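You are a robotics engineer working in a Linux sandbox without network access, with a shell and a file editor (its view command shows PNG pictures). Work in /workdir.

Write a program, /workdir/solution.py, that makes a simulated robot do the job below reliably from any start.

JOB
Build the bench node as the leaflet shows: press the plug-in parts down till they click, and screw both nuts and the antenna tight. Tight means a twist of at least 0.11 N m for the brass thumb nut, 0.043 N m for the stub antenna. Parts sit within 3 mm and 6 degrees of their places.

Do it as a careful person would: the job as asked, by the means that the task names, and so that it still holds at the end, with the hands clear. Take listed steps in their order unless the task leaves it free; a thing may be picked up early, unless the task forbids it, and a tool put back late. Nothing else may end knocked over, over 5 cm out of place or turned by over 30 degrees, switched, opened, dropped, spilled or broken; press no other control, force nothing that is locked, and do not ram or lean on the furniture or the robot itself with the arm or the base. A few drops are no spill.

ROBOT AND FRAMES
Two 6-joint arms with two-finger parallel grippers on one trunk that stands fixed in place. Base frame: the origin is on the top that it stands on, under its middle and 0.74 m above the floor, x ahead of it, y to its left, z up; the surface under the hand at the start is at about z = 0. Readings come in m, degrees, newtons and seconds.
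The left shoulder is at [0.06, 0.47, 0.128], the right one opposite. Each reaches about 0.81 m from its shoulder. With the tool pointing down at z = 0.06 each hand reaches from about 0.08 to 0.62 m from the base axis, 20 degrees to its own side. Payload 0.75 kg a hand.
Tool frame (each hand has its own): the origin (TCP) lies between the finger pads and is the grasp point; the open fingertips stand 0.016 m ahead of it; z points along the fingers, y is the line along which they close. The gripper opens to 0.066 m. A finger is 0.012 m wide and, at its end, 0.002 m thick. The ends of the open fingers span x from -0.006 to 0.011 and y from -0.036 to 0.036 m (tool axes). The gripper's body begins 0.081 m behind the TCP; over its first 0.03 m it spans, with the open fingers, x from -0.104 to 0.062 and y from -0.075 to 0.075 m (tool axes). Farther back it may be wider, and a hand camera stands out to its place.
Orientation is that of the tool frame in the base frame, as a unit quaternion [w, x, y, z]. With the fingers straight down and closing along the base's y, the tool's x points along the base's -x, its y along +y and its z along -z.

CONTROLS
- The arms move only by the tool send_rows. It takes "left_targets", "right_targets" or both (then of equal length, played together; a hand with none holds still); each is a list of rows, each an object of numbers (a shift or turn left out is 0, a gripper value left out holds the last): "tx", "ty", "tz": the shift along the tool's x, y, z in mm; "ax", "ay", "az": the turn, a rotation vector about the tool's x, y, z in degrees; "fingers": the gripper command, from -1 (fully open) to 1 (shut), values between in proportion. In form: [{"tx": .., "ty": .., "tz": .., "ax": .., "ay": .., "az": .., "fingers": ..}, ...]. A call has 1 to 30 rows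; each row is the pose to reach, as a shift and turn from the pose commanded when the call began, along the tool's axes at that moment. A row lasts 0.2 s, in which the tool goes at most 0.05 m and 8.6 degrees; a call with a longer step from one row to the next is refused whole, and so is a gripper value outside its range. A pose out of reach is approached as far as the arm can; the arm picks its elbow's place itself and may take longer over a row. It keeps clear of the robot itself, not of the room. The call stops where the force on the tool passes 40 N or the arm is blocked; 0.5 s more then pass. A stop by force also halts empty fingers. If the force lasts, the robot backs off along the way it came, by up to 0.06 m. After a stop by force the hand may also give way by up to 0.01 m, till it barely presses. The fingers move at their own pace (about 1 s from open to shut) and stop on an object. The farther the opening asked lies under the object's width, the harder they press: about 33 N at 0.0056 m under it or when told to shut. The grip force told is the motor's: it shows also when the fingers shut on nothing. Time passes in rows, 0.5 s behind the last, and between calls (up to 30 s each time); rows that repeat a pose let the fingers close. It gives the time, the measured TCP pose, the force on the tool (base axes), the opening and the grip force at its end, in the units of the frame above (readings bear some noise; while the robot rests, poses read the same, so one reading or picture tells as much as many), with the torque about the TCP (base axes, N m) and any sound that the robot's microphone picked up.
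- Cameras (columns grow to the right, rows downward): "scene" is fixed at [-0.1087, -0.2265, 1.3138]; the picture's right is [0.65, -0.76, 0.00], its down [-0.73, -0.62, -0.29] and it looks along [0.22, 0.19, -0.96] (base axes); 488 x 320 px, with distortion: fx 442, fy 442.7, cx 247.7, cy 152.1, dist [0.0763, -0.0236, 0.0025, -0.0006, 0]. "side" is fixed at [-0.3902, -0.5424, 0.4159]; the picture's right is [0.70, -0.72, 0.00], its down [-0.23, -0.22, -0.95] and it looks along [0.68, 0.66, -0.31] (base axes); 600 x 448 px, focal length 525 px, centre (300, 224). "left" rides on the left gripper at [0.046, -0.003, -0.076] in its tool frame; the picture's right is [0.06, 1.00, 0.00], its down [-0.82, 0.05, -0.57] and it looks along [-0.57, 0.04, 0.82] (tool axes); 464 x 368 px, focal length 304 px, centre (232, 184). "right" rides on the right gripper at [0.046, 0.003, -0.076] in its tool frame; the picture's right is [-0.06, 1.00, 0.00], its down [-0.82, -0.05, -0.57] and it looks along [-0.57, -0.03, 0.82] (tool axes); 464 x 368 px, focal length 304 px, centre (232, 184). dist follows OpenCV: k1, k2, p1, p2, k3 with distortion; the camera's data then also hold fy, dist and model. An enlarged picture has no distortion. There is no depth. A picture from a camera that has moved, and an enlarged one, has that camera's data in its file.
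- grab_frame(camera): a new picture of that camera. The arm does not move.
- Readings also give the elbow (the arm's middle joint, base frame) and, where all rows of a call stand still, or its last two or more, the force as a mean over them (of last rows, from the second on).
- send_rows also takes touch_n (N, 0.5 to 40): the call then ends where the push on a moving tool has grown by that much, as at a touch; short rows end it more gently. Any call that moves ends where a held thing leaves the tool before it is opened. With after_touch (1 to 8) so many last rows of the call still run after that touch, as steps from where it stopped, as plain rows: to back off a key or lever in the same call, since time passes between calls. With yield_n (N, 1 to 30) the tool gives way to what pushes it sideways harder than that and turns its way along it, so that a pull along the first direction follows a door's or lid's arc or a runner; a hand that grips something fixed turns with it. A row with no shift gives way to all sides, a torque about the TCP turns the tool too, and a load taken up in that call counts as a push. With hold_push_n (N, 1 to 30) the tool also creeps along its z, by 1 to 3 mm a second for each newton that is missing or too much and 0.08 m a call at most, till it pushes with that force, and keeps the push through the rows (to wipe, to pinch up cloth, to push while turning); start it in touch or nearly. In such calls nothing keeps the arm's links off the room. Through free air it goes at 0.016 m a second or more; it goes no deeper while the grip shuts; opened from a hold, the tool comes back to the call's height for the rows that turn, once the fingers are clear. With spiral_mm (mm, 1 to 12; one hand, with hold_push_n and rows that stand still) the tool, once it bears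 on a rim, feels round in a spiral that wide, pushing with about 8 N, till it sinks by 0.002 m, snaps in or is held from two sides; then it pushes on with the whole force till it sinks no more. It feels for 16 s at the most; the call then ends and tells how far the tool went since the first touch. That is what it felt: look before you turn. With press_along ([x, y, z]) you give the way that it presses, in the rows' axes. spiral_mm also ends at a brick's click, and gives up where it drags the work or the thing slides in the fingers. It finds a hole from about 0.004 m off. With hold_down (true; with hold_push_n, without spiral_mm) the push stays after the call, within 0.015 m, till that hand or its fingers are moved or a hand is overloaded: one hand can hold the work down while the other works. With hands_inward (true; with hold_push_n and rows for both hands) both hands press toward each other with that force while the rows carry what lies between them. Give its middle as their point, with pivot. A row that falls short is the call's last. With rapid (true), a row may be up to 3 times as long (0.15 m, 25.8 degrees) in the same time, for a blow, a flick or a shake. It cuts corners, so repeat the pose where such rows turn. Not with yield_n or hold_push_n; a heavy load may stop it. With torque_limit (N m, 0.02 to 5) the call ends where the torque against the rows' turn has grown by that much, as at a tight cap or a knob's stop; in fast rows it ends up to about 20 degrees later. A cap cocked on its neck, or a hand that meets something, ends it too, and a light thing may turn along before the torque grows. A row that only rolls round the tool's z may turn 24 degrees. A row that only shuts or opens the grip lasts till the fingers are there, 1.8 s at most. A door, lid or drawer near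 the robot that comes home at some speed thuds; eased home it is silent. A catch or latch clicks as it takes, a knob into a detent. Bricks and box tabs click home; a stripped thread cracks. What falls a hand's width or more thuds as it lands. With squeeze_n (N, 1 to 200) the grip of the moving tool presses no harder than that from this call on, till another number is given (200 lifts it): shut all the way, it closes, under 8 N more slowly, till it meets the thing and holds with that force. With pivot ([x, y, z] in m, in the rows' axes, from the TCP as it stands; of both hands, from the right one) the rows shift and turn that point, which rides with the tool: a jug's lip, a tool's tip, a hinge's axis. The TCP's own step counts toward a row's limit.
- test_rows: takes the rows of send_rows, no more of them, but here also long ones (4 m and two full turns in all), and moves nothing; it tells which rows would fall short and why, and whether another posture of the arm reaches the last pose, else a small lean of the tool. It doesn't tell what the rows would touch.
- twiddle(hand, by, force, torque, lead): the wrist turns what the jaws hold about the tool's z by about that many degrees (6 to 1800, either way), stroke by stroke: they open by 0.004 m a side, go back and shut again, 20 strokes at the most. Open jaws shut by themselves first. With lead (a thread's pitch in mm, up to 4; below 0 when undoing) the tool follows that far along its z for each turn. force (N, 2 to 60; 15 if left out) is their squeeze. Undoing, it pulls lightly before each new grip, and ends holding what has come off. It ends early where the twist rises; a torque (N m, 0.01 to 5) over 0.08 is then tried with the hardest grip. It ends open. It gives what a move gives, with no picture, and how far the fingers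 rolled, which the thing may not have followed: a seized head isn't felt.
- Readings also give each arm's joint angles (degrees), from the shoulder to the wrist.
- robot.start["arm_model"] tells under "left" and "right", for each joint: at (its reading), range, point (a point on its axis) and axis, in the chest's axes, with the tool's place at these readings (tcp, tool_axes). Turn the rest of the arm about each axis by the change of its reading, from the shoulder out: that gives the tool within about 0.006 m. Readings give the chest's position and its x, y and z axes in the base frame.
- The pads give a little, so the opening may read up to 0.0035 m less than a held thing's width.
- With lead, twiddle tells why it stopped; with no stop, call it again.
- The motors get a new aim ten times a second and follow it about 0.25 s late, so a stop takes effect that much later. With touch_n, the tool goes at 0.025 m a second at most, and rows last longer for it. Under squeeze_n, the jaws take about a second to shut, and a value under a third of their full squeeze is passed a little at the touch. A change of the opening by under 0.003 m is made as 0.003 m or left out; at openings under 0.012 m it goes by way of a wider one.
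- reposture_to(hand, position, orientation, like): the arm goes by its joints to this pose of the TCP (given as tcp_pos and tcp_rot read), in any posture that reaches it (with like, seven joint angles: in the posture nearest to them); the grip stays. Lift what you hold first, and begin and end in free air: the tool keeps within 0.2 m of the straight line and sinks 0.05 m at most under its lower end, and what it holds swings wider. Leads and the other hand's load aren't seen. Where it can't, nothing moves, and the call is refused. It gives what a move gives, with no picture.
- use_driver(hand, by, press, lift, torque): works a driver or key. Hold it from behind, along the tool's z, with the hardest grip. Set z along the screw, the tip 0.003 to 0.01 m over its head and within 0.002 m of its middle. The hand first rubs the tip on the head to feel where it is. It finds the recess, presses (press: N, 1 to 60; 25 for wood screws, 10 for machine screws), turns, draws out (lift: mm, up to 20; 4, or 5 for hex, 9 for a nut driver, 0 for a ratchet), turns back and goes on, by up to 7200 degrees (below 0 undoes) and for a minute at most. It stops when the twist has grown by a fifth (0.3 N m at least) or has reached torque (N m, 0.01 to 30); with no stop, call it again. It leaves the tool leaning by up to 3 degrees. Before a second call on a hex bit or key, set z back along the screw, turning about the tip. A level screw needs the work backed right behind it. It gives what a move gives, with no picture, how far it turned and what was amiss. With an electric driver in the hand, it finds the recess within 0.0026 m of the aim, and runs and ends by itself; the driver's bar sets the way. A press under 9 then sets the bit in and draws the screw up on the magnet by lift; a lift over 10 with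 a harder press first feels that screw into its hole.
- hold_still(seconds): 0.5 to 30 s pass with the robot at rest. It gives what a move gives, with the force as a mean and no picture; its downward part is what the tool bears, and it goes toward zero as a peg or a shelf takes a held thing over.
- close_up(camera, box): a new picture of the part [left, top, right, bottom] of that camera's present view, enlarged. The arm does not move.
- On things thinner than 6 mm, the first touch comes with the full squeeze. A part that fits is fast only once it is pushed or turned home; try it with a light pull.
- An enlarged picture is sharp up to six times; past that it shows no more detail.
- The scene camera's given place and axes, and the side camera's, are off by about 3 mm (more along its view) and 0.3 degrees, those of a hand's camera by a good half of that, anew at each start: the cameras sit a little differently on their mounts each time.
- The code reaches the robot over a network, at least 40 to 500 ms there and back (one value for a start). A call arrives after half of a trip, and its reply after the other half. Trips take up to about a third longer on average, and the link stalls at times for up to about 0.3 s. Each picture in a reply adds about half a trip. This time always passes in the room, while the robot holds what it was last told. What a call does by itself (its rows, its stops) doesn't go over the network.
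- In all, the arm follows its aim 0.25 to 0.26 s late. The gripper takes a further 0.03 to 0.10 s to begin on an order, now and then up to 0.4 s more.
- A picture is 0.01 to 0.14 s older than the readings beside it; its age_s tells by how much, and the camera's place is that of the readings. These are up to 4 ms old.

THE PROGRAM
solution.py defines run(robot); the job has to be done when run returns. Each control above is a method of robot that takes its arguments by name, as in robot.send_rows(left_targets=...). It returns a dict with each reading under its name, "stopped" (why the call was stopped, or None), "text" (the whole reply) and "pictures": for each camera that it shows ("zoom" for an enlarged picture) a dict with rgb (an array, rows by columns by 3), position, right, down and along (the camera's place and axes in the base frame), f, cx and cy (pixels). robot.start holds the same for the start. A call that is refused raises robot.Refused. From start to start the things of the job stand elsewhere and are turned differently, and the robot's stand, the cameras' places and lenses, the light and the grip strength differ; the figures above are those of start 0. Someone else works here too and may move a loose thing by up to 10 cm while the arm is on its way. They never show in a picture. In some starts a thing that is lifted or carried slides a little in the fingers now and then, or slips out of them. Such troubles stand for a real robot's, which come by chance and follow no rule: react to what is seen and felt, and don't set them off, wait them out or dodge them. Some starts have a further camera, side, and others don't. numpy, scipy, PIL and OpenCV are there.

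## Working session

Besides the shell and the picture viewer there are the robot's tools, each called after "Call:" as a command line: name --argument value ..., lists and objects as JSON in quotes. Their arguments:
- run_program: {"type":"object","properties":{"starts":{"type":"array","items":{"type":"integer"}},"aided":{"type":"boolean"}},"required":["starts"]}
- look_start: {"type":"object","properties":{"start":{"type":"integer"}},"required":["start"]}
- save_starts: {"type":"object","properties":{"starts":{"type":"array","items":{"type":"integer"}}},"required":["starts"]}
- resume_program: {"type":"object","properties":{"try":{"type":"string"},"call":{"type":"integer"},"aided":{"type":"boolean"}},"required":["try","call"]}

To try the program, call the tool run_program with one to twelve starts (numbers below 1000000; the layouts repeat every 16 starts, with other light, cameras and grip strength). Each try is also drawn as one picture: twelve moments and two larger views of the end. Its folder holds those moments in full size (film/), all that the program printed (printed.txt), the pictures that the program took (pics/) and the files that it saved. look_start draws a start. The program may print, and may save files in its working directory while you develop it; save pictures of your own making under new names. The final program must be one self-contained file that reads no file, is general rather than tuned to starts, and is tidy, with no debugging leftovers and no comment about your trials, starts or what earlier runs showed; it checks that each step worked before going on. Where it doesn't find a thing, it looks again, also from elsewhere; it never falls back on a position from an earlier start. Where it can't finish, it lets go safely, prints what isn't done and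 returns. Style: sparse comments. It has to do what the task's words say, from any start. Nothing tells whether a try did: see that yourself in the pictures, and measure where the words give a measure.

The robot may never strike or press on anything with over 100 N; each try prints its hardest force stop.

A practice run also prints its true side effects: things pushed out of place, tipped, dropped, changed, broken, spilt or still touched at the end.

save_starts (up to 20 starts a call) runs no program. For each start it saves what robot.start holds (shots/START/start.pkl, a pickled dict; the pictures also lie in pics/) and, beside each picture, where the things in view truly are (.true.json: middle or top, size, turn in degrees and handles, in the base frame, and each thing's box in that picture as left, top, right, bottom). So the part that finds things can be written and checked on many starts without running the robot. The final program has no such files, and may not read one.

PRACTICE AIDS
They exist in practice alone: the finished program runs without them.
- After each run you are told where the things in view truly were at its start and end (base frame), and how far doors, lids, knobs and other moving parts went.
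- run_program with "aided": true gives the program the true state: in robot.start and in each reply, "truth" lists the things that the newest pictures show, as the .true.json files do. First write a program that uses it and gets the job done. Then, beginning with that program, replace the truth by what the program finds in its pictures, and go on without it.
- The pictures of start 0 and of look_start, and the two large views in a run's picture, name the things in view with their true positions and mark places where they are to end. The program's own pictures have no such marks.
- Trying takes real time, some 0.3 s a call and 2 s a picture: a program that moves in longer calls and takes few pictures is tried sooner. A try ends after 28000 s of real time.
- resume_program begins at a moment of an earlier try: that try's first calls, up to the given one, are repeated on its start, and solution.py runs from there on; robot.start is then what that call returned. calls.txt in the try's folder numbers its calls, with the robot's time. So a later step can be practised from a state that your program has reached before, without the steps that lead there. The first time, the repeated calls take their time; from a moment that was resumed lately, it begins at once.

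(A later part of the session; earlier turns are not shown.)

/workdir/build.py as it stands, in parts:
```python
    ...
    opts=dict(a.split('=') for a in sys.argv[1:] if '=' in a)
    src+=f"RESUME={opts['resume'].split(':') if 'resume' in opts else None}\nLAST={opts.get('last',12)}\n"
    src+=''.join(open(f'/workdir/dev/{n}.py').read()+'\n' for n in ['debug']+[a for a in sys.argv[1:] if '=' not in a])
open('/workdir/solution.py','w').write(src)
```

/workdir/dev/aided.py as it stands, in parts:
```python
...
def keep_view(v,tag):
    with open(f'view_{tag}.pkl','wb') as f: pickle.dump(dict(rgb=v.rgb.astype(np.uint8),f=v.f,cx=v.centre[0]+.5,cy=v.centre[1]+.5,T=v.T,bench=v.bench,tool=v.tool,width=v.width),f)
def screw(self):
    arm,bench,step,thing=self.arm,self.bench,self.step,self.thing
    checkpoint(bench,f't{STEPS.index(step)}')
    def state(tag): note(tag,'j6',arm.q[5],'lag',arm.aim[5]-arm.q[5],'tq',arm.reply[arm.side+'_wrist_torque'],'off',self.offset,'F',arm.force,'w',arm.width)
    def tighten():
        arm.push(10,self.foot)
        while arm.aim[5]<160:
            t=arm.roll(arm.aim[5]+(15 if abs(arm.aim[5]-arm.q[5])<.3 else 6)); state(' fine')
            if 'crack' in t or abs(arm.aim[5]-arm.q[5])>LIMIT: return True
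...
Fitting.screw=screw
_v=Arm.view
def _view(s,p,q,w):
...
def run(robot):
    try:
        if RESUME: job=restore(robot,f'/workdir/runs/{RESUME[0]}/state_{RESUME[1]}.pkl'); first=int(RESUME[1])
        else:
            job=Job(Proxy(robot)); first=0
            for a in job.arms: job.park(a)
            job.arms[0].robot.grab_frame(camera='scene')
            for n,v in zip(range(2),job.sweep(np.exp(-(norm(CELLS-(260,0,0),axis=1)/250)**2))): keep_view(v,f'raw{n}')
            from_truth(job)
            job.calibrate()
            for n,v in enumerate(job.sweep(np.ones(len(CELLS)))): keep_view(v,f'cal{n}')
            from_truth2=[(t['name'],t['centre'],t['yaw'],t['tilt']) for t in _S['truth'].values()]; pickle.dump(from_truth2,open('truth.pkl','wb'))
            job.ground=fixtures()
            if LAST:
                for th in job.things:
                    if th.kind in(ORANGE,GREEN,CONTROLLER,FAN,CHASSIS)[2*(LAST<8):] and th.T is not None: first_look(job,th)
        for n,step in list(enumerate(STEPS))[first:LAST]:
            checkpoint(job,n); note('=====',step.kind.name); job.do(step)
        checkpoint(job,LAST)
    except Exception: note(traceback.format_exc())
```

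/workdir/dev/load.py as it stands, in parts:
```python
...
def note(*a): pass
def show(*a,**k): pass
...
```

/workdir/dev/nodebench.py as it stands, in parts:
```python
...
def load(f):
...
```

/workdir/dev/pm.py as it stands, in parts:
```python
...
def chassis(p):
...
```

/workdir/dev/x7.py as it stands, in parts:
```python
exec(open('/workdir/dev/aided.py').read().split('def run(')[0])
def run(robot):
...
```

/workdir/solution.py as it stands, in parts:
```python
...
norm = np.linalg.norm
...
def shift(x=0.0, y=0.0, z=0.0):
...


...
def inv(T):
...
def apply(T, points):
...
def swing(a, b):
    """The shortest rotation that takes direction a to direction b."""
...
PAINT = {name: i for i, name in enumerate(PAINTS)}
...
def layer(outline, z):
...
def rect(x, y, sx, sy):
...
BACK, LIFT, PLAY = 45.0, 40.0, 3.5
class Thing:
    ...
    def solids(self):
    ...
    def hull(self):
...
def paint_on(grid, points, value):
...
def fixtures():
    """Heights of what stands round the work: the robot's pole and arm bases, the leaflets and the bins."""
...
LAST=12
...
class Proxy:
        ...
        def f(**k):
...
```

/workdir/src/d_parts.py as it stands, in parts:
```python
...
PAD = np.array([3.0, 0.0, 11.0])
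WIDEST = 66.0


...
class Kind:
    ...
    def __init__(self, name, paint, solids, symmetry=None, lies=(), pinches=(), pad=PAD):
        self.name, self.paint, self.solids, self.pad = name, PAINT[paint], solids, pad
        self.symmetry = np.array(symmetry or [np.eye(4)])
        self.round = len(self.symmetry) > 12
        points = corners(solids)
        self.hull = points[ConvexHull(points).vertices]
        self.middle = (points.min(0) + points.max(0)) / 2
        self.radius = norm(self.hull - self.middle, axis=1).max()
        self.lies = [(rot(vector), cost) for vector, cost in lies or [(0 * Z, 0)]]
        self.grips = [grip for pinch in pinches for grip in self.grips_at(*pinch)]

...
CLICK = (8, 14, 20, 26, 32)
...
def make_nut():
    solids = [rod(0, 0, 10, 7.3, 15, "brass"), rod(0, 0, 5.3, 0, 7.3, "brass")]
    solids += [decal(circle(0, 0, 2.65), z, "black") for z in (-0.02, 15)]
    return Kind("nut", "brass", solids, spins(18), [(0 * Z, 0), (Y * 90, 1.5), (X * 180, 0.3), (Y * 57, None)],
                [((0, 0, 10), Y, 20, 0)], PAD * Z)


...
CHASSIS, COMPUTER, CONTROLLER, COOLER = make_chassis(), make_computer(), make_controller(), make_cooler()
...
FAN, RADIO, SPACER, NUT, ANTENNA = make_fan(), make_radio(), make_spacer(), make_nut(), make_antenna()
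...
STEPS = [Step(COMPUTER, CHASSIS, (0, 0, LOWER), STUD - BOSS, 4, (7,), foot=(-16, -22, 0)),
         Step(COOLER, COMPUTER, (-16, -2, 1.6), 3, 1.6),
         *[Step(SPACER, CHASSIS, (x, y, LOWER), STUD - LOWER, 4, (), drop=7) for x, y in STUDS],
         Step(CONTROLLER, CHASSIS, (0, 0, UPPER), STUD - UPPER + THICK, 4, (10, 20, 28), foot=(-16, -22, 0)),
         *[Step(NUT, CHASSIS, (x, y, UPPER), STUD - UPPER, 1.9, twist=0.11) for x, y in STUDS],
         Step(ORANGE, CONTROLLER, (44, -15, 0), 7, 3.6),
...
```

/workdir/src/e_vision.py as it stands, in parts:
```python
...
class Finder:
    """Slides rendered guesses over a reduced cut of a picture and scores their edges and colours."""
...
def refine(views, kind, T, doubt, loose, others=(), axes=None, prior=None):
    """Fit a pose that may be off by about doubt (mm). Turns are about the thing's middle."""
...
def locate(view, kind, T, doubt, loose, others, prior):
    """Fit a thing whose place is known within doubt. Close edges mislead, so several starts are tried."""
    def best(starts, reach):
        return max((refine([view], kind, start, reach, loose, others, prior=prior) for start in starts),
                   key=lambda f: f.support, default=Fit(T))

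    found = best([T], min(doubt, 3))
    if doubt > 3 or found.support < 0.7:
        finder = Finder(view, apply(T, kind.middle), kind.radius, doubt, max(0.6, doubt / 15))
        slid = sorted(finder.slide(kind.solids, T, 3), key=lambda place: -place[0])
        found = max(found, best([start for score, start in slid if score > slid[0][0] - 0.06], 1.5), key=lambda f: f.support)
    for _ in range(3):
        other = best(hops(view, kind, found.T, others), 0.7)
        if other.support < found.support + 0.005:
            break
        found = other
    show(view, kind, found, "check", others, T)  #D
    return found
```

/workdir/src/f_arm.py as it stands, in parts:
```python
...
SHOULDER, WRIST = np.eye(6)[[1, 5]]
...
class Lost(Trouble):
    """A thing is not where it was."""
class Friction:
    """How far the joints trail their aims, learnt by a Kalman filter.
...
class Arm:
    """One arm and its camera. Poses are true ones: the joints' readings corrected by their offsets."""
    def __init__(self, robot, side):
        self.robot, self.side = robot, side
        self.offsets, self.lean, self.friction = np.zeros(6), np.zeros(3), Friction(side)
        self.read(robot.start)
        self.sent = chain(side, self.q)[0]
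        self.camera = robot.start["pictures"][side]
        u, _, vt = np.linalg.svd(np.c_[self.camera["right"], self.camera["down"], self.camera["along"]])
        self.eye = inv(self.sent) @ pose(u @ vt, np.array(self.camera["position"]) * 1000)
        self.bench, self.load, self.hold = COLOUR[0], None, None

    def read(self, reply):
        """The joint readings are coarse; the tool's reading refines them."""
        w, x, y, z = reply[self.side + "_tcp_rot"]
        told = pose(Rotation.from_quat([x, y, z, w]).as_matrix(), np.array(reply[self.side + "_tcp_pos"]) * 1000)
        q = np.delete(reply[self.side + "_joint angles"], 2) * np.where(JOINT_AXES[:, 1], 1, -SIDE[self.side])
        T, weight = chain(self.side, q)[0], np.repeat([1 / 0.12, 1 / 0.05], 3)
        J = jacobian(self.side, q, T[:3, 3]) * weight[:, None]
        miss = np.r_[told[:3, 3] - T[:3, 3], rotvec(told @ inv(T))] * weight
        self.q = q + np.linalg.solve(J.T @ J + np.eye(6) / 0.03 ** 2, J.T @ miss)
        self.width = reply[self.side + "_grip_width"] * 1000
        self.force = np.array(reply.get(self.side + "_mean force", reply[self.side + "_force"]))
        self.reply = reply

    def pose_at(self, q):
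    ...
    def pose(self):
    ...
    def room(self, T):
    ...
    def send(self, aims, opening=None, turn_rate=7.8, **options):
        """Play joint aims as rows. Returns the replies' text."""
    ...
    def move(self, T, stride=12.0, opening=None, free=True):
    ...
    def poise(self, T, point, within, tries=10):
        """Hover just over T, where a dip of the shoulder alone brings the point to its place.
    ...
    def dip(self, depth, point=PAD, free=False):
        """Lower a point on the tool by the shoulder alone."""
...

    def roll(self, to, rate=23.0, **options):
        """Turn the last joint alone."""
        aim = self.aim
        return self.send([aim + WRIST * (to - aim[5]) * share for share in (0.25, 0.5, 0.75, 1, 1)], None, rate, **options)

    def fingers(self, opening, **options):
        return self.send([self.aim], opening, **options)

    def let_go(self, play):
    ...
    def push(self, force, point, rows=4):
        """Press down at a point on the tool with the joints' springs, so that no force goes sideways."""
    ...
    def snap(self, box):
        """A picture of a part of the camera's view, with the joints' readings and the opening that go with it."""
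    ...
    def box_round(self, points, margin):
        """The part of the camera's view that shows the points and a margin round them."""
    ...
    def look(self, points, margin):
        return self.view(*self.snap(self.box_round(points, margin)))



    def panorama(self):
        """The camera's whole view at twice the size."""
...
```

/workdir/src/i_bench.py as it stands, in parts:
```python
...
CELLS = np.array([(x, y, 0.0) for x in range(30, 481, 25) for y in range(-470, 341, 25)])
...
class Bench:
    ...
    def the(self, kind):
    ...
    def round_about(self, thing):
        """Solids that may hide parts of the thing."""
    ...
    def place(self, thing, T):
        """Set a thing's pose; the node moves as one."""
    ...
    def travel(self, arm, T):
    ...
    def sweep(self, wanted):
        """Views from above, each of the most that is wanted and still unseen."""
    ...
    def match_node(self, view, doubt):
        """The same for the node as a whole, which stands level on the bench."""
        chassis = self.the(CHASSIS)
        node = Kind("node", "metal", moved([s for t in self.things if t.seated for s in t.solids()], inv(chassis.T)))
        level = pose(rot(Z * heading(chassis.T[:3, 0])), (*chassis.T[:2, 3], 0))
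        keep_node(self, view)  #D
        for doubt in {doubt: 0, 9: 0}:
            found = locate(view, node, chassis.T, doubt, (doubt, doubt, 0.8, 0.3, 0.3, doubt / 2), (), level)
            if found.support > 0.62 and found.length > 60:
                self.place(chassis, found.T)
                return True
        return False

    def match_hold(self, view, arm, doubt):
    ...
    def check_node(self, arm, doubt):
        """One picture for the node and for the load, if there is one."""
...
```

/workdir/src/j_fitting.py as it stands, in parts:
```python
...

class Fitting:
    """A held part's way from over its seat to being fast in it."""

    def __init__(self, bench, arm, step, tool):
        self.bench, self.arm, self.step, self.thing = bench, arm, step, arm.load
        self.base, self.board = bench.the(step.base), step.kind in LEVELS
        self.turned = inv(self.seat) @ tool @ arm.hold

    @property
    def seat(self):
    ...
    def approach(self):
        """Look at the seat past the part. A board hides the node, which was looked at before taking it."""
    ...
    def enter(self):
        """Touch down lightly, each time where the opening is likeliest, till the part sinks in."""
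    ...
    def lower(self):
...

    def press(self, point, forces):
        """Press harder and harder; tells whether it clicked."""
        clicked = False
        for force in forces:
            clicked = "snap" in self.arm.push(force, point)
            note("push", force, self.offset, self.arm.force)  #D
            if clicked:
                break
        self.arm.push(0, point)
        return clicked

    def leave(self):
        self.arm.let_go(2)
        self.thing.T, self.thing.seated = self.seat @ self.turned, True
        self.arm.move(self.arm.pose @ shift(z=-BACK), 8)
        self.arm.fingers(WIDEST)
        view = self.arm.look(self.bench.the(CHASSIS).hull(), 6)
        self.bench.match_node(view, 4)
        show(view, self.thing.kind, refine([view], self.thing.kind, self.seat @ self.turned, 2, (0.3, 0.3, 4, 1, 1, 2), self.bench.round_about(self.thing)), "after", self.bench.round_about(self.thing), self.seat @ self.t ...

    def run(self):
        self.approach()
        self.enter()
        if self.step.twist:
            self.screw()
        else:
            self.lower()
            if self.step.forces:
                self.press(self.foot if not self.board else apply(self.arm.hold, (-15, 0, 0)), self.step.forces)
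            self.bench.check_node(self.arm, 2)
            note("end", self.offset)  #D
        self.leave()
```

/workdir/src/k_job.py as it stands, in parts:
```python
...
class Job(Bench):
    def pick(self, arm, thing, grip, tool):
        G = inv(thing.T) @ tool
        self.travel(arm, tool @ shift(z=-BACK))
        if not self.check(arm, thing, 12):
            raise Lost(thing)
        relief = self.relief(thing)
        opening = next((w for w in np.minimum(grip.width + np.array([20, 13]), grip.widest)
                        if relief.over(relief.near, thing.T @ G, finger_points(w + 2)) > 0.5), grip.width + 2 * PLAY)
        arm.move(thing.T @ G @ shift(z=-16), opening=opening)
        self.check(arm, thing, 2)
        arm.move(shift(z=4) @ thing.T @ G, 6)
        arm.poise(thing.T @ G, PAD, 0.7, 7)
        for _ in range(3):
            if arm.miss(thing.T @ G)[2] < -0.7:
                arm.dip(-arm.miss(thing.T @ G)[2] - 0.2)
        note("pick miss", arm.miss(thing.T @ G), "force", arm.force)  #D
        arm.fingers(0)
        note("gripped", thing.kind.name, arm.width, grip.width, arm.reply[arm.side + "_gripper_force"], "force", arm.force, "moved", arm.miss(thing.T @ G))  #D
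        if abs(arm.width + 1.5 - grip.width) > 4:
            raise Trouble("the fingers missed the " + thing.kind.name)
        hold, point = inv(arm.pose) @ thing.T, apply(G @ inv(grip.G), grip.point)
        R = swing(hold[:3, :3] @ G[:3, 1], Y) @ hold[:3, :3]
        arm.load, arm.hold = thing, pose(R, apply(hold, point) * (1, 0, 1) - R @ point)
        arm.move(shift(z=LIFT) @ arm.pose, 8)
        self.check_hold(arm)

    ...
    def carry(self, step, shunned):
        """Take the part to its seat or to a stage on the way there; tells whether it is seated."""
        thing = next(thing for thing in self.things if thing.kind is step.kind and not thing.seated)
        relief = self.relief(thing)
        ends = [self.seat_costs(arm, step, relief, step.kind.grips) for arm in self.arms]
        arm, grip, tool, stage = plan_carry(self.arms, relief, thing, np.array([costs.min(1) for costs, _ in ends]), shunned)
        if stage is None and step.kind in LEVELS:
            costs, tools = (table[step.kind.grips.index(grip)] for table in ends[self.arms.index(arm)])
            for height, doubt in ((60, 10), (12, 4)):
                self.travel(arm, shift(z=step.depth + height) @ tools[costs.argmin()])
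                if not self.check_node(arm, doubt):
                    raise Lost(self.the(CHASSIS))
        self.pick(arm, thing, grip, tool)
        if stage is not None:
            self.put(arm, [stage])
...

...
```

View /tmp/o.png

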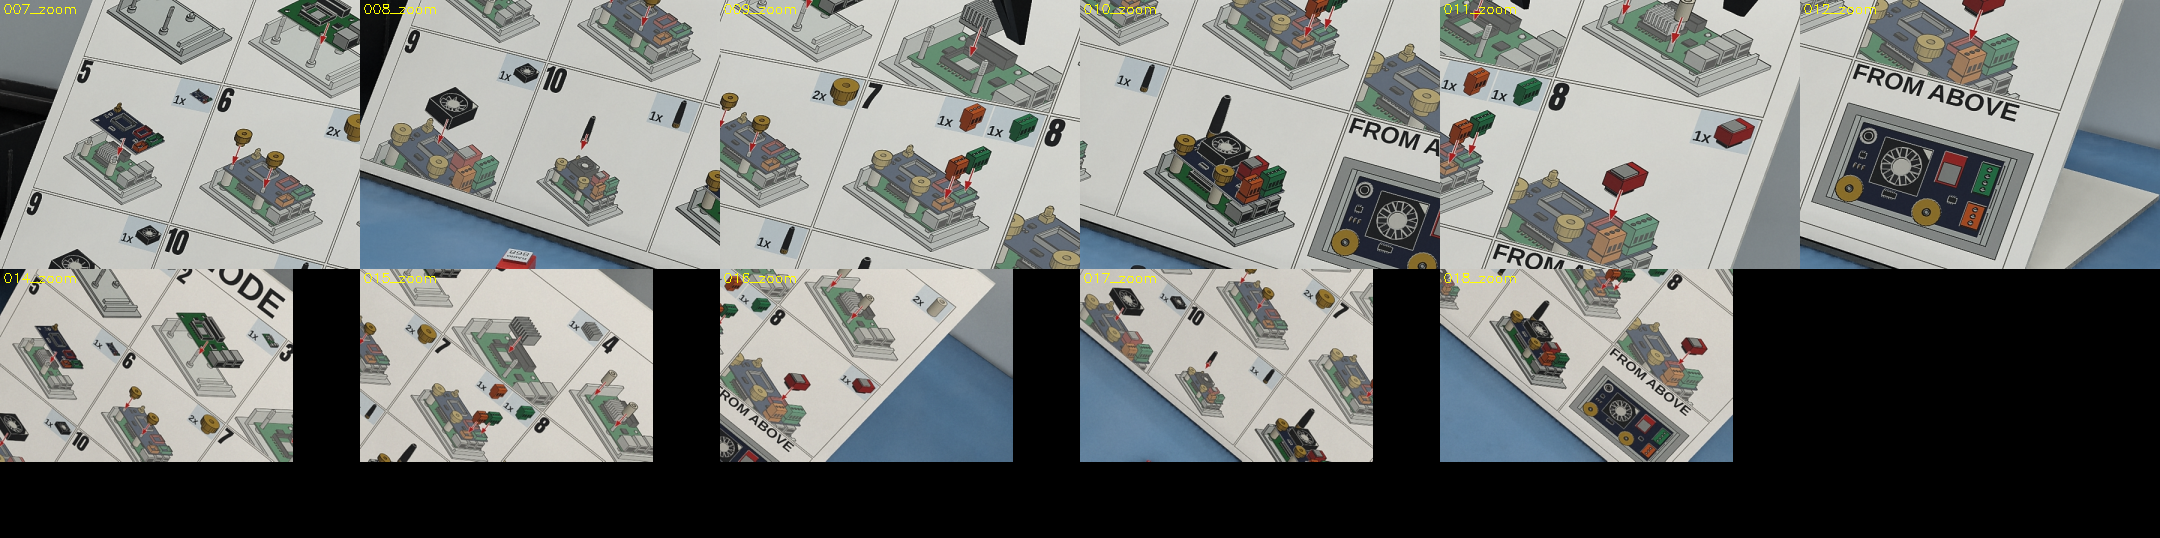

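```bash
cd /workdir && cp -r src old/src_ctx5 && python3 - <<'E'
p='src/f_arm.py'; s=open(p).read()
s=s.replace('''        self.force = np.array(reply.get(self.side + "_mean force", reply[self.side + "_force"]))
        self.reply = reply
''','''        self.force = np.array(reply.get(self.side + "_mean force", reply[self.side + "_force"]))  #D
        self.twist = -np.dot(reply[self.side + "_wrist_torque"], T[:3, 2])
        self.clicks += "snap" in reply.get("text", "")
        self.reply = reply
''')
s=s.replace('''        self.offsets, self.lean, self.friction = np.zeros(6), np.zeros(3), Friction(side)
''','''        self.offsets, self.lean, self.friction, self.clicks = np.zeros(6), np.zeros(3), Friction(side), 0
''')
old=s[s.index('    def roll('):s.index('    def fingers(')]
new='''    def roll(self, to):
        """Turn the last joint alone. Returns the twist that it then bears."""
        aim = self.aim
        shares = np.linspace(0, 1, int(abs(to - aim[5]) / 91) + 2)[1:]
        self.send([aim + WRIST * (to - aim[5]) * share for share in (*shares, 1)], None, 23.0)
        return self.twist

'''
s=s.replace(old,new)
s=s.replace('''        return self.view(*self.snap(self.box_round(points, margin)))



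''','''        return self.view(*self.snap(self.box_round(points, margin)))

''')
s=s.rstrip('\n')+'\n\n\n'
open(p,'w').write(s)

p='src/d_parts.py'; s=open(p).read()
s=s.replace("PAD * Z)","AXLE)").replace("WIDEST = 66.0\n","AXLE = np.array([0.7, 0.0, 11.0])\nWIDEST = 66.0\n",1)
s=s.replace("self.name, self.paint, self.solids, self.pad = name, PAINT[paint], solids, pad","self.name, self.paint, self.solids, self.pad = name, PAINT[paint], solids, pad")
open(p,'w').write(s)

p='src/i_bench.py'; s=open(p).read()
s=s.replace("if found.support > 0.62 and found.length > 60:","if found.support > 0.58 and found.length > 60:")
s=s.replace("""        for doubt in {doubt: 0, 9: 0}:
            found = locate(view, node, chassis.T, doubt, (doubt, doubt, 0.8, 0.3, 0.3, doubt / 2), (), level)
            if found.support > 0.58 and found.length > 60:
                self.place(chassis, found.T)
                return True
        return False
""","""        found = locate(view, node, chassis.T, doubt, (doubt, doubt, 0.8, 0.3, 0.3, doubt / 2), (), level)
        if found.support > 0.58 and found.length > 60:
            self.place(chassis, found.T)
        return found.support > 0.58 and found.length > 60
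""")
open(p,'w').write(s)

p='src/e_vision.py'; s=open(p).read()
s=s.replace("""        finder = Finder(view, apply(T, kind.middle), kind.radius, doubt, max(0.6, doubt / 15))""","""        finder = Finder(view, apply(T, kind.middle), kind.radius, max(doubt, 7), max(0.6, doubt / 15))""")
open(p,'w').write(s)

p='src/j_fitting.py'; s=open(p).read()
old=s[s.index('    def press('):]
new='''    def press(self, point, forces):
        """Press harder and harder till it clicks."""
        for force in forces:
            if not self.clicked:
                self.arm.push(force, point)
                note("push", force, self.offset, self.arm.force)  #D
        self.arm.push(0, point)

    def tamp(self, top):
        """Press on the part with the shut fingertips."""
        arm = self.arm
        tool = pose(swing(arm.pose[:3, 2], -Z) @ arm.pose[:3, :3], apply(self.seat, top)) @ shift(*-TIPS)
        arm.move(shift(z=12) @ tool, opening=0)
        arm.poise(shift(z=2) @ tool, TIPS, 1.0, 5)
        arm.dip(2 - arm.miss(tool, TIPS)[2], TIPS)
        self.press(TIPS, (15, 24, 31, 35))
        arm.move(arm.pose @ shift(z=-BACK), 8)

    def leave(self):
        self.arm.let_go(2)
        self.thing.T, self.thing.seated = self.seat @ self.turned, True
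        self.arm.move(self.arm.pose @ shift(z=-BACK), 8)
        self.arm.fingers(WIDEST)

    def height(self, guess):
        """How high over its seat the part is seen, or None."""
        bench, thing = self.bench, self.thing
        view = self.arm.look(np.r_[bench.the(CHASSIS).hull(), thing.hull()], 4)
        view.blockers, fingers = view.blockers + thing.solids(), view.blockers
        thing.seated = False
        seen = bench.match_node(view, 3)
        view.blockers, thing.seated = fingers, True
        if seen:
            found = max((refine([view], thing.kind, self.seat @ shift(z=z) @ self.turned, 1.5, (0.3, 0.3, 3, 1, 1, 1), bench.round_about(thing))
                         for z in (guess, guess + 2.5)), key=lambda f: f.support)
            show(view, thing.kind, found, "height", bench.round_about(thing), self.seat @ self.turned, self.seat)  #D
            if found.support > 0.5:
                thing.T = found.T
                return apply(inv(self.seat) @ found.T @ inv(self.turned), np.zeros(3))[2]

    def stroke(self, idle):
        """Turn as far as the wrist goes, in small steps once the twist rises; tells whether the part is tight.

        idle gathers the twists of free turning, which are mostly the joint's own friction."""
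        arm, goal, strained = self.arm, max(1.4 * self.step.twist, 0.1), 0
        arm.push(5, self.foot)
        twist = 0.0
        while arm.aim[5] < ROLL - 1 and strained < 12:
            idle.append(arm.roll(min(arm.aim[5] + (6 if twist > 0.045 else 23), ROLL)))
            twist = idle[-1] - np.median(idle)
            if twist > 0.065:
                if not strained:
                    arm.push(12, self.foot)
                strained += 1
                twist = np.mean([arm.roll(arm.aim[5]) for _ in range(3)]) - np.median(idle)
            note("  turn", arm.q[5], "lag", arm.aim[5] - arm.q[5], "raw", f"{idle[-1]:.3f}", "net", f"{twist:.3f}", self.offset, arm.width)  #D
            if twist > goal + EXTRA * (self.step.kind is ANTENNA):
                break
        arm.push(0, self.foot)
        return twist > goal

    def regrip(self, height):
        arm = self.arm
        point = self.thing.kind.grips[0].point
        goal = pose(swing(arm.pose[:3, 2], -self.seat[:3, 2]) @ arm.pose[:3, :3], apply(self.seat, point + Z * height)) @ shift(*-AXLE)
        miss = arm.miss(goal, AXLE)
        note("regrip", height, miss)  #D
        if norm(miss[:2]) > 1.2 or abs(miss[2]) > 2:
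            arm.poise(goal, AXLE, 0.6, 6)
            miss = arm.miss(goal, AXLE)
        if miss[2] < -0.8:
            arm.dip(-miss[2], AXLE)
        note("  miss", arm.miss(goal, AXLE))  #D
        arm.fingers(0)
        arm.load, arm.hold = self.thing, inv(arm.pose) @ self.seat @ shift(z=height) @ self.turned

    def screw(self):
        idle, height = [0.04] * 5, self.step.depth - self.step.give
        for _ in range(16):
            if self.stroke(idle):
                return
            self.arm.let_go(3)
            self.arm.roll(-ROLL)
            height = self.height(height - 1)
            if height is None:
                raise Lost(self.base)
            self.regrip(height)

    def run(self):
        self.approach()
        self.enter()
        if self.step.twist:
            self.screw()
        else:
            self.lower()
            if self.step.forces:
                self.press(self.foot if not self.board else apply(self.arm.hold, (-15, 0, 0)), self.step.forces)
        self.leave()
        note("left at", self.height(0))  #D
        if self.step.forces is CLICK and not self.clicked:
            self.tamp(Z * self.thing.kind.hull[:, 2].max())
        if self.step.kind is CONTROLLER:  #D
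            self.tamp((-16, 23, 0))  #D


'''
s=s.replace(old,new)
s=s.replace('''        self.turned = inv(self.seat) @ tool @ arm.hold
''','''        self.turned, self.clicks = inv(self.seat) @ tool @ arm.hold, arm.clicks

    @property
    def clicked(self):
        return self.arm.clicks > self.clicks
''')
s=s.replace('''class Fitting:''','''TIPS, ROLL = np.array([3.5, 0.0, 16.0]), 170.0


class Fitting:''')
open(p,'w').write(s)

p='src/k_job.py'; s=open(p).read()
s=s.replace("""                self.travel(arm, shift(z=step.depth + height) @ tools[costs.argmin()])
                if not self.check_node(arm, doubt):
""","""                if arm.room(shift(z=step.depth + height) @ tools[costs.argmin()]) < 0:
                    continue
                self.travel(arm, shift(z=step.depth + height) @ tools[costs.argmin()])
                if not self.check_node(arm, doubt):
""").replace("((60, 10), (12, 4))","((60, 10), (12, 6))")
s=s.replace("arm.poise(thing.T @ G, PAD, 0.7, 7)","arm.poise(thing.T @ G, PAD, 0.7, 7)")
open(p,'w').write(s)

p='dev/aided.py'; s=open(p).read()
s=s[:s.index('def screw(self):')]+"EXTRA=0.3\n"+s[s.index('_v=Arm.view'):]
s=s.replace("for n,step in list(enumerate(STEPS))[first:LAST]:\n","for n,step in list(enumerate(STEPS))[first:LAST]:\n            if n in SKIP: continue\n")
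s=s.replace("for n,v in enumerate(job.sweep(np.ones(len(CELLS)))): keep_view(v,f'cal{n}')","for n,v in enumerate(job.sweep(np.ones(len(CELLS))) if SWEEP else ()): keep_view(v,f'cal{n}')")
s=s.replace("job.ground=fixtures()\n            if LAST","job.ground=fixtures()\n            for t in _S['truth'].values():\n                if t['name']=='locking bar': x,y=np.array(t['centre'][:2])*1000; paint_on(job.ground,np.array(layer(rect(x,y,24,130),0)),14)\n            if LAST")
open(p,'w').write(s)
p='build.py'; s=open(p).read()
s=s.replace("LAST={opts.get('last',12)}\\n","LAST={opts.get('last',12)}\\nSKIP=[{opts.get('skip','')}]\\nSWEEP={opts.get('sweep',0)}\\n")
open(p,'w').write(s)
E
python3 build.py aided skip=1,6 && python3 -c "exec(open('/workdir/dev/load.py').read())" && grep -n "def push" -A6 solution.py | head -3
```

```text
988:    def push(self, force, point, rows=4):
989-        """Press down at a point on the tool with the joints' springs, so that no force goes sideways."""
990-        give = np.degrees(self.lever(point)[2]) / 1000 * -force / STIFFNESS
```

Call:
run_program --starts '[0,2,4,6,7,8,9,10,13]' --aided true

```text
start 0: the program ran to its end; ended at 175 s after 75 calls; force stops 0; side effects: none; picture: runs/022_start0/film.png
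truly, at the start (base frame, m): node chassis middle [0.186, 0.263, 0.021], turned 28.0 degrees; computer board middle [0.255, 0.019, 0.031], turned -84.0 degrees; controller board middle [0.345, 0.203, 0.008], turned -153.0 degrees; nylon spacer middle [0.194, -0.054, 0.01], turned -73.0 degrees; nylon spacer middle [0.262, 0.125, 0.01], turned -107.0 degrees; chip cooler middle [0.442, 0.116, 0.008], turned -161.0 degrees; brass thumb nut middle [0.257, -0.292, 0.008], turned 80.0 degrees; brass thumb nut middle [0.358, -0.102, 0.016], turned -81.0 degrees; four-pole plug middle [0.315, -0.246, 0.006], turned -124.0 degrees; three-pole plug middle [0.174, 0.061, 0.006], turned 102.0 degrees; radio module middle [0.423, -0.058, 0.01], turned 108.0 degrees; clip-in fan middle [0.271, -0.121, 0.01], turned 102.0 degrees; stub antenna middle [0.348, -0.184, 0.033], turned 88.0 degrees; board rest middle [0.335, 0.08, 0.011], turned -90.0 degrees; peg block middle [0.35, -0.106, 0.008], turned -92.0 degrees; board rest middle [0.255, 0.024, 0.011], turned -84.0 degrees
truly, at the end (base frame, m): node chassis middle [0.186, 0.263, 0.021], turned 28.0 degrees; computer board middle [0.256, 0.018, 0.031], turned -84.0 degrees; controller board middle [0.345, 0.203, 0.008], turned -153.0 degrees; nylon spacer middle [0.194, -0.054, 0.01], turned -73.0 degrees; nylon spacer middle [0.262, 0.125, 0.01], turned -107.0 degrees; chip cooler middle [0.442, 0.116, 0.008], turned -161.0 degrees; brass thumb nut middle [0.257, -0.292, 0.008], turned 80.0 degrees; brass thumb nut middle [0.358, -0.102, 0.016], turned -81.0 degrees; four-pole plug middle [0.315, -0.246, 0.006], turned -124.0 degrees; three-pole plug middle [0.174, 0.061, 0.006], turned 102.0 degrees; radio module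 middle [0.423, -0.058, 0.01], turned 108.0 degrees; clip-in fan middle [0.271, -0.121, 0.01], turned 102.0 degrees; stub antenna middle [0.348, -0.184, 0.033], turned 88.0 degrees; board rest middle [0.255, 0.024, 0.011], turned -84.0 degrees; board rest middle [0.335, 0.08, 0.011], turned -90.0 degrees; peg block middle [0.35, -0.106, 0.008], turned -92.0 degrees

start 2: the program ran to its end; ended at 587 s after 299 calls; force stops 0; side effects: none; picture: runs/022_start2/film.png
truly, at the start (base frame, m): node chassis middle [0.254, -0.03, 0.021], turned -99.0 degrees; computer board middle [0.257, 0.151, 0.031], turned -85.0 degrees; controller board middle [0.44, 0.207, 0.008], turned 61.0 degrees; nylon spacer middle [0.471, -0.045, 0.01], turned 163.0 degrees; nylon spacer middle [0.245, -0.164, 0.01], turned 32.0 degrees; chip cooler middle [0.064, 0.083, 0.008], turned 137.0 degrees; brass thumb nut middle [0.123, -0.09, 0.008], turned 107.0 degrees; brass thumb nut middle [0.373, -0.2, 0.008], turned 78.0 degrees; four-pole plug middle [0.309, -0.225, 0.006], turned -33.0 degrees; three-pole plug middle [0.137, -0.036, 0.006], turned 127.0 degrees; radio module middle [0.258, -0.261, 0.01], turned -112.0 degrees; clip-in fan middle [0.197, -0.153, 0.01], turned 166.0 degrees; stub antenna middle [0.379, -0.112, 0.033], turned 102.0 degrees; board rest middle [0.335, 0.13, 0.011], turned -90.0 degrees; peg block middle [0.363, -0.036, 0.008], turned -78.0 degrees; board rest middle [0.256, 0.157, 0.011], turned -85.0 degrees
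truly, at the end (base frame, m): node chassis middle [0.252, -0.028, 0.021], turned -100.0 degrees; computer board middle [0.252, -0.028, 0.022], turned -101.0 degrees; controller board middle [0.253, -0.028, 0.032], turned -100.0 degrees; nylon spacer middle [0.238, 0.02, 0.025], turned -98.0 degrees; nylon spacer middle [0.228, -0.037, 0.025], turned 31.0 degrees; chip cooler middle [0.064, 0.083, 0.008], turned 137.0 degrees; brass thumb nut middle [0.238, 0.02, 0.048], turned -75.0 degrees; brass thumb nut middle [0.373, -0.2, 0.008], turned 78.0 degrees; four-pole plug middle [0.309, -0.225, 0.006], turned -33.0 degrees; three-pole plug middle [0.137, -0.036, 0.006], turned 127.0 degrees; radio module middle [0.258, -0.261, 0.01], turned -112.0 degrees; clip-in fan middle [0.197, -0.153, 0.01], turned 166.0 degrees; stub antenna middle [0.379, -0.112, 0.033], turned 102.0 degrees; peg block middle [0.363, -0.036, 0.008], turned -78.0 degrees; locking bar middle [0.315, 0.43, 0.006], turned -90.0 degrees; board rest middle [0.335, 0.13, 0.011], turned -90.0 degrees

start 4: the program ran to its end; ended at 870 s after 443 calls; force stops 0; side effects: none; picture: runs/022_start4/film.png
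truly, at the start (base frame, m): node chassis middle [0.222, -0.076, 0.021], turned -179.0 degrees; computer board middle [0.239, 0.109, 0.031], turned -109.0 degrees; controller board middle [0.438, 0.095, 0.008], turned 115.0 degrees; nylon spacer middle [0.191, -0.228, 0.01], turned -79.0 degrees; nylon spacer middle [0.261, -0.339, 0.01], turned 33.0 degrees; chip cooler middle [0.456, -0.005, 0.008], turned -7.0 degrees; brass thumb nut middle [0.392, -0.211, 0.008], turned -33.0 degrees; brass thumb nut middle [0.236, -0.239, 0.008], turned -118.0 degrees; four-pole plug middle [0.078, 0.019, 0.006], turned -65.0 degrees; three-pole plug middle [0.096, -0.057, 0.006], turned 90.0 degrees; radio module middle [0.236, -0.196, 0.01], turned 19.0 degrees; clip-in fan middle [0.07, -0.195, 0.01], turned 45.0 degrees; stub antenna middle [0.327, -0.2, 0.033], turned 88.0 degrees; grey fuse carrier middle [0.275, 0.52, 0.013], turned -84.0 degrees; locking bar middle [0.315, 0.38, 0.006], turned -90.0 degrees; knurled nut middle [0.235, 0.444, 0.019], turned 90.0 degrees
truly, at the end (base frame, m): node chassis middle [0.227, -0.089, 0.021], turned 170.0 degrees; computer board middle [0.226, -0.088, 0.022], turned 170.0 degrees; controller board middle [0.226, -0.088, 0.032], turned 170.0 degrees; nylon spacer middle [0.275, -0.074, 0.025], turned 123.0 degrees; nylon spacer middle [0.218, -0.065, 0.025], turned -6.0 degrees; chip cooler middle [0.456, -0.005, 0.008], turned -7.0 degrees; brass thumb nut middle [0.275, -0.075, 0.044], turned 118.0 degrees; brass thumb nut middle [0.236, -0.239, 0.008], turned -118.0 degrees; four-pole plug middle [0.078, 0.019, 0.006], turned -65.0 degrees; three-pole plug middle [0.096, -0.057, 0.006], turned 90.0 degrees; radio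 module middle [0.236, -0.196, 0.01], turned 19.0 degrees; clip-in fan middle [0.07, -0.195, 0.01], turned 45.0 degrees; stub antenna middle [0.326, -0.2, 0.033], turned 89.0 degrees; peg block middle [0.328, -0.122, 0.008], turned -91.0 degrees; board rest middle [0.335, 0.08, 0.011], turned -90.0 degrees; board rest middle [0.241, 0.114, 0.011], turned -109.0 degrees

start 6: the program ran to its end; ended at 524 s after 268 calls; force stops 0; side effects: none; picture: runs/022_start6/film.png
truly, at the start (base frame, m): node chassis middle [0.212, -0.133, 0.021], turned 166.0 degrees; computer board middle [0.234, 0.035, 0.031], turned -110.0 degrees; controller board middle [0.412, 0.086, 0.008], turned -105.0 degrees; nylon spacer middle [0.403, -0.058, 0.01], turned -76.0 degrees; nylon spacer middle [0.336, 0.128, 0.01], turned -73.0 degrees; chip cooler middle [0.471, -0.096, 0.008], turned 102.0 degrees; brass thumb nut middle [0.18, -0.254, 0.008], turned -148.0 degrees; brass thumb nut middle [0.102, -0.039, 0.008], turned -7.0 degrees; four-pole plug middle [0.367, -0.417, 0.006], turned 6.0 degrees; three-pole plug middle [0.403, -0.094, 0.006], turned -9.0 degrees; radio module middle [0.376, -0.335, 0.01], turned -172.0 degrees; clip-in fan middle [0.116, -0.309, 0.01], turned 110.0 degrees; stub antenna middle [0.336, -0.236, 0.033], turned 93.0 degrees; board rest middle [0.335, 0.03, 0.011], turned -90.0 degrees; board rest middle [0.236, 0.04, 0.011], turned -110.0 degrees; peg block middle [0.332, -0.158, 0.008], turned -87.0 degrees
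truly, at the end (base frame, m): node chassis middle [0.214, -0.135, 0.021], turned 163.0 degrees; computer board middle [0.215, -0.135, 0.022], turned 163.0 degrees; controller board middle [0.215, -0.136, 0.032], turned 164.0 degrees; nylon spacer middle [0.264, -0.127, 0.025], turned 140.0 degrees; nylon spacer middle [0.209, -0.111, 0.025], turned 18.0 degrees; chip cooler middle [0.471, -0.096, 0.008], turned 102.0 degrees; brass thumb nut middle [0.264, -0.127, 0.048], turned 45.0 degrees; brass thumb nut middle [0.102, -0.039, 0.008], turned -7.0 degrees; four-pole plug middle [0.367, -0.417, 0.006], turned 6.0 degrees; three-pole plug middle [0.403, -0.094, 0.006], turned -9.0 degrees; radio module middle [0.376, -0.335, 0.01], turned -172.0 degrees; clip-in fan middle [0.116, -0.309, 0.01], turned 110.0 degrees; stub antenna middle [0.336, -0.236, 0.033], turned 93.0 degrees; grey fuse carrier middle [0.275, 0.47, 0.013], turned -84.0 degrees; peg block middle [0.332, -0.158, 0.008], turned -87.0 degrees; purple fuse carrier middle [0.331, 0.47, 0.013], turned -99.0 degrees

start 7: the program ran to its end; ended at 666 s after 313 calls; force stops 0; side effects: none; picture: runs/022_start7/film.png
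truly, at the start (base frame, m): node chassis middle [0.183, -0.119, 0.021], turned -163.0 degrees; computer board middle [0.246, 0.049, 0.031], turned -85.0 degrees; controller board middle [0.364, 0.061, 0.016], turned 19.0 degrees; nylon spacer middle [0.286, -0.153, 0.01], turned -168.0 degrees; nylon spacer middle [0.41, -0.032, 0.01], turned 80.0 degrees; chip cooler middle [0.293, 0.18, 0.008], turned 103.0 degrees; brass thumb nut middle [0.428, 0.174, 0.008], turned 96.0 degrees; brass thumb nut middle [0.259, -0.23, 0.008], turned 121.0 degrees; four-pole plug middle [0.17, 0.089, 0.006], turned -10.0 degrees; three-pole plug middle [0.067, -0.189, 0.006], turned 93.0 degrees; radio module middle [0.159, -0.02, 0.01], turned 19.0 degrees; clip-in fan middle [0.342, -0.317, 0.01], turned 172.0 degrees; stub antenna middle [0.355, -0.196, 0.033], turned 89.0 degrees; board rest middle [0.246, 0.054, 0.011], turned -85.0 degrees; board rest middle [0.337, 0.082, 0.011], turned -114.0 degrees; peg block middle [0.356, -0.118, 0.008], turned -91.0 degrees
truly, at the end (base frame, m): node chassis middle [0.198, -0.118, 0.021], turned -135.0 degrees; computer board middle [0.198, -0.118, 0.022], turned -136.0 degrees; controller board middle [0.364, 0.061, 0.016], turned 19.0 degrees; nylon spacer middle [0.215, -0.071, 0.025], turned 93.0 degrees; nylon spacer middle [0.174, -0.111, 0.025], turned 59.0 degrees; chip cooler middle [0.293, 0.18, 0.008], turned 103.0 degrees; brass thumb nut middle [0.214, -0.07, 0.048], turned 49.0 degrees; brass thumb nut middle [0.259, -0.23, 0.008], turned 121.0 degrees; four-pole plug middle [0.17, 0.089, 0.006], turned -10.0 degrees; three-pole plug middle [0.067, -0.189, 0.006], turned 93.0 degrees; radio module middle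 [0.159, -0.02, 0.01], turned 19.0 degrees; clip-in fan middle [0.342, -0.317, 0.01], turned 172.0 degrees; stub antenna middle [0.355, -0.196, 0.033], turned 89.0 degrees; knurled nut middle [0.235, 0.444, 0.019], turned 90.0 degrees; knurled nut middle [0.235, 0.396, 0.019], turned 90.0 degrees; grey fuse carrier middle [0.275, 0.52, 0.013], turned -84.0 degrees

start 8: the program ran to its end; ended at 421 s after 206 calls; force stops 1, the hardest at 40 N; side effects: nd control is still touched; picture: runs/022_start8/film.png
truly, at the start (base frame, m): node chassis middle [0.232, -0.089, 0.021], turned -94.0 degrees; computer board middle [0.251, 0.093, 0.031], turned -85.0 degrees; controller board middle [0.359, 0.206, 0.008], turned -161.0 degrees; nylon spacer middle [0.158, -0.187, 0.01], turned 175.0 degrees; nylon spacer middle [0.245, 0.01, 0.01], turned 45.0 degrees; chip cooler middle [0.081, 0.027, 0.008], turned 176.0 degrees; brass thumb nut middle [0.459, 0.019, 0.008], turned -10.0 degrees; brass thumb nut middle [0.345, -0.267, 0.008], turned -155.0 degrees; four-pole plug middle [0.145, -0.111, 0.006], turned 60.0 degrees; three-pole plug middle [0.063, -0.107, 0.006], turned -170.0 degrees; radio module middle [0.145, -0.064, 0.01], turned -44.0 degrees; clip-in fan middle [0.15, -0.272, 0.01], turned 139.0 degrees; stub antenna middle [0.338, -0.206, 0.033], turned 98.0 degrees; purple fuse carrier middle [0.331, 0.52, 0.013], turned -99.0 degrees; grey fuse carrier middle [0.275, 0.52, 0.013], turned -84.0 degrees; locking bar middle [0.315, 0.38, 0.006], turned -90.0 degrees
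truly, at the end (base frame, m): node chassis middle [0.232, -0.09, 0.021], turned -94.0 degrees; computer board middle [0.232, -0.09, 0.021], turned -94.0 degrees; controller board middle [0.233, -0.089, 0.032], turned -94.0 degrees; nylon spacer middle [0.214, -0.043, 0.024], turned 107.0 degrees; nylon spacer middle [0.208, -0.1, 0.024], turned -145.0 degrees; chip cooler middle [0.081, 0.027, 0.008], turned 176.0 degrees; brass thumb nut middle [0.459, 0.019, 0.008], turned -10.0 degrees; brass thumb nut middle [0.345, -0.267, 0.008], turned -155.0 degrees; four-pole plug middle [0.145, -0.111, 0.006], turned 60.0 degrees; three-pole plug middle [0.063, -0.107, 0.006], turned -170.0 degrees; radio module middle [0.145, -0.064, 0.01], turned -44.0 degrees; clip-in fan middle [0.15, -0.272, 0.01], turned 139.0 degrees; stub antenna middle [0.338, -0.206, 0.033], turned 98.0 degrees; peg block middle [0.327, -0.128, 0.008], turned -82.0 degrees; board rest middle [0.251, 0.099, 0.011], turned -85.0 degrees; board rest middle [0.335, 0.08, 0.011], turned -90.0 degrees

start 9: the program ran to its end; ended at 683 s after 392 calls; force stops 0; side effects: none; picture: runs/022_start9/film.png
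truly, at the start (base frame, m): node chassis middle [0.259, -0.049, 0.021], turned -89.0 degrees; computer board middle [0.222, 0.173, 0.031], turned -124.0 degrees; controller board middle [0.435, 0.232, 0.008], turned -77.0 degrees; nylon spacer middle [0.259, -0.202, 0.01], turned -37.0 degrees; nylon spacer middle [0.442, -0.148, 0.01], turned 82.0 degrees; chip cooler middle [0.405, -0.023, 0.008], turned -171.0 degrees; brass thumb nut middle [0.255, 0.074, 0.008], turned 175.0 degrees; brass thumb nut middle [0.167, -0.196, 0.008], turned 116.0 degrees; four-pole plug middle [0.331, -0.21, 0.006], turned 65.0 degrees; three-pole plug middle [0.14, -0.073, 0.006], turned 102.0 degrees; radio module middle [0.181, -0.064, 0.01], turned 26.0 degrees; clip-in fan middle [0.396, -0.258, 0.01], turned 19.0 degrees; stub antenna middle [0.339, -0.15, 0.033], turned 90.0 degrees; peg block middle [0.34, -0.072, 0.008], turned -90.0 degrees; board rest middle [0.335, 0.13, 0.011], turned -90.0 degrees; board rest middle [0.225, 0.178, 0.011], turned -124.0 degrees
truly, at the end (base frame, m): node chassis middle [0.241, -0.038, 0.021], turned -90.0 degrees; computer board middle [0.241, -0.039, 0.022], turned -89.0 degrees; controller board middle [0.241, -0.039, 0.032], turned -90.0 degrees; nylon spacer middle [0.219, 0.006, 0.025], turned -69.0 degrees; nylon spacer middle [0.22, -0.052, 0.025], turned 21.0 degrees; chip cooler middle [0.405, -0.023, 0.008], turned -171.0 degrees; brass thumb nut middle [0.219, 0.007, 0.044], turned 32.0 degrees; brass thumb nut middle [0.167, -0.196, 0.008], turned 116.0 degrees; four-pole plug middle [0.331, -0.21, 0.006], turned 65.0 degrees; three-pole plug middle [0.14, -0.073, 0.006], turned 102.0 degrees; radio module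 middle [0.181, -0.064, 0.01], turned 26.0 degrees; clip-in fan middle [0.396, -0.258, 0.01], turned 19.0 degrees; stub antenna middle [0.339, -0.15, 0.033], turned 90.0 degrees; peg block middle [0.34, -0.072, 0.008], turned -90.0 degrees; board rest middle [0.335, 0.13, 0.011], turned -90.0 degrees; board rest middle [0.225, 0.178, 0.011], turned -124.0 degrees

start 10: the program ran to its end; ended at 725 s after 437 calls; force stops 0; side effects: none; picture: runs/022_start10/film.png
truly, at the start (base frame, m): node chassis middle [0.394, -0.318, 0.021], turned 109.0 degrees; computer board middle [0.172, 0.019, 0.031], turned -71.0 degrees; controller board middle [0.452, 0.018, 0.008], turned -99.0 degrees; nylon spacer middle [0.343, -0.09, 0.018], turned -134.0 degrees; nylon spacer middle [0.181, -0.285, 0.01], turned 160.0 degrees; chip cooler middle [0.262, -0.107, 0.008], turned 47.0 degrees; brass thumb nut middle [0.298, 0.232, 0.008], turned 142.0 degrees; brass thumb nut middle [0.206, -0.153, 0.008], turned 85.0 degrees; four-pole plug middle [0.149, -0.076, 0.006], turned 59.0 degrees; three-pole plug middle [0.451, -0.179, 0.006], turned -8.0 degrees; radio module middle [0.281, -0.379, 0.01], turned -50.0 degrees; clip-in fan middle [0.073, -0.298, 0.01], turned 104.0 degrees; stub antenna middle [0.332, -0.177, 0.033], turned 90.0 degrees; board rest middle [0.335, 0.08, 0.011], turned -90.0 degrees; board rest middle [0.17, 0.024, 0.011], turned -71.0 degrees; peg block middle [0.331, -0.099, 0.008], turned -90.0 degrees
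truly, at the end (base frame, m): node chassis middle [0.391, -0.332, 0.021], turned 91.0 degrees; computer board middle [0.392, -0.332, 0.022], turned 91.0 degrees; controller board middle [0.391, -0.332, 0.032], turned 91.0 degrees; nylon spacer middle [0.414, -0.377, 0.025], turned -64.0 degrees; nylon spacer middle [0.414, -0.318, 0.025], turned 86.0 degrees; chip cooler middle [0.262, -0.107, 0.008], turned 47.0 degrees; brass thumb nut middle [0.414, -0.377, 0.044], turned 117.0 degrees; brass thumb nut middle [0.206, -0.153, 0.008], turned 85.0 degrees; four-pole plug middle [0.149, -0.076, 0.006], turned 59.0 degrees; three-pole plug middle [0.451, -0.179, 0.006], turned -8.0 degrees; radio module middle [0.281, -0.379, 0.01], turned -50.0 degrees; clip-in fan middle [0.073, -0.298, 0.01], turned 104.0 degrees; stub antenna middle [0.332, -0.177, 0.033], turned 90.0 degrees; knurled nut middle [0.235, 0.444, 0.019], turned 90.0 degrees; knurled nut middle [0.235, 0.396, 0.019], turned 90.0 degrees; grey fuse carrier middle [0.275, 0.52, 0.013], turned -84.0 degrees

start 13: the program ran to its end; ended at 188 s after 72 calls; force stops 0; side effects: nd case is still touched; picture: runs/022_start13/film.png
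truly, at the start (base frame, m): node chassis middle [0.124, -0.079, 0.021], turned -176.0 degrees; computer board middle [0.245, 0.092, 0.031], turned -77.0 degrees; controller board middle [0.411, 0.131, 0.008], turned 105.0 degrees; nylon spacer middle [0.065, -0.175, 0.01], turned 16.0 degrees; nylon spacer middle [0.396, -0.151, 0.01], turned -24.0 degrees; chip cooler middle [0.104, 0.088, 0.008], turned -80.0 degrees; brass thumb nut middle [0.371, -0.036, 0.008], turned -24.0 degrees; brass thumb nut middle [0.152, -0.296, 0.008], turned 131.0 degrees; four-pole plug middle [0.206, -0.161, 0.006], turned -59.0 degrees; three-pole plug middle [0.406, -0.252, 0.006], turned -116.0 degrees; radio module middle [0.424, -0.074, 0.01], turned -90.0 degrees; clip-in fan middle [0.126, -0.218, 0.01], turned -91.0 degrees; stub antenna middle [0.284, -0.214, 0.033], turned 88.0 degrees; board rest middle [0.335, 0.08, 0.011], turned -90.0 degrees; board rest middle [0.243, 0.098, 0.011], turned -77.0 degrees; peg block middle [0.287, -0.136, 0.008], turned -92.0 degrees
truly, at the end (base frame, m): node chassis middle [0.123, -0.079, 0.022], turned -177.0 degrees; computer board middle [0.245, 0.092, 0.031], turned -77.0 degrees; controller board middle [0.411, 0.131, 0.008], turned 105.0 degrees; nylon spacer middle [0.065, -0.175, 0.01], turned 16.0 degrees; nylon spacer middle [0.396, -0.151, 0.01], turned -24.0 degrees; chip cooler middle [0.104, 0.088, 0.008], turned -80.0 degrees; brass thumb nut middle [0.371, -0.036, 0.008], turned -24.0 degrees; brass thumb nut middle [0.152, -0.296, 0.008], turned 131.0 degrees; four-pole plug middle [0.206, -0.161, 0.006], turned -59.0 degrees; three-pole plug middle [0.406, -0.252, 0.006], turned -116.0 degrees; radio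 module middle [0.424, -0.074, 0.01], turned -90.0 degrees; clip-in fan middle [0.126, -0.218, 0.01], turned -91.0 degrees; stub antenna middle [0.284, -0.214, 0.033], turned 88.0 degrees; peg block middle [0.287, -0.136, 0.008], turned -92.0 degrees; board rest middle [0.243, 0.098, 0.011], turned -77.0 degrees; knurled nut middle [0.235, 0.444, 0.019], turned 90.0 degrees
```

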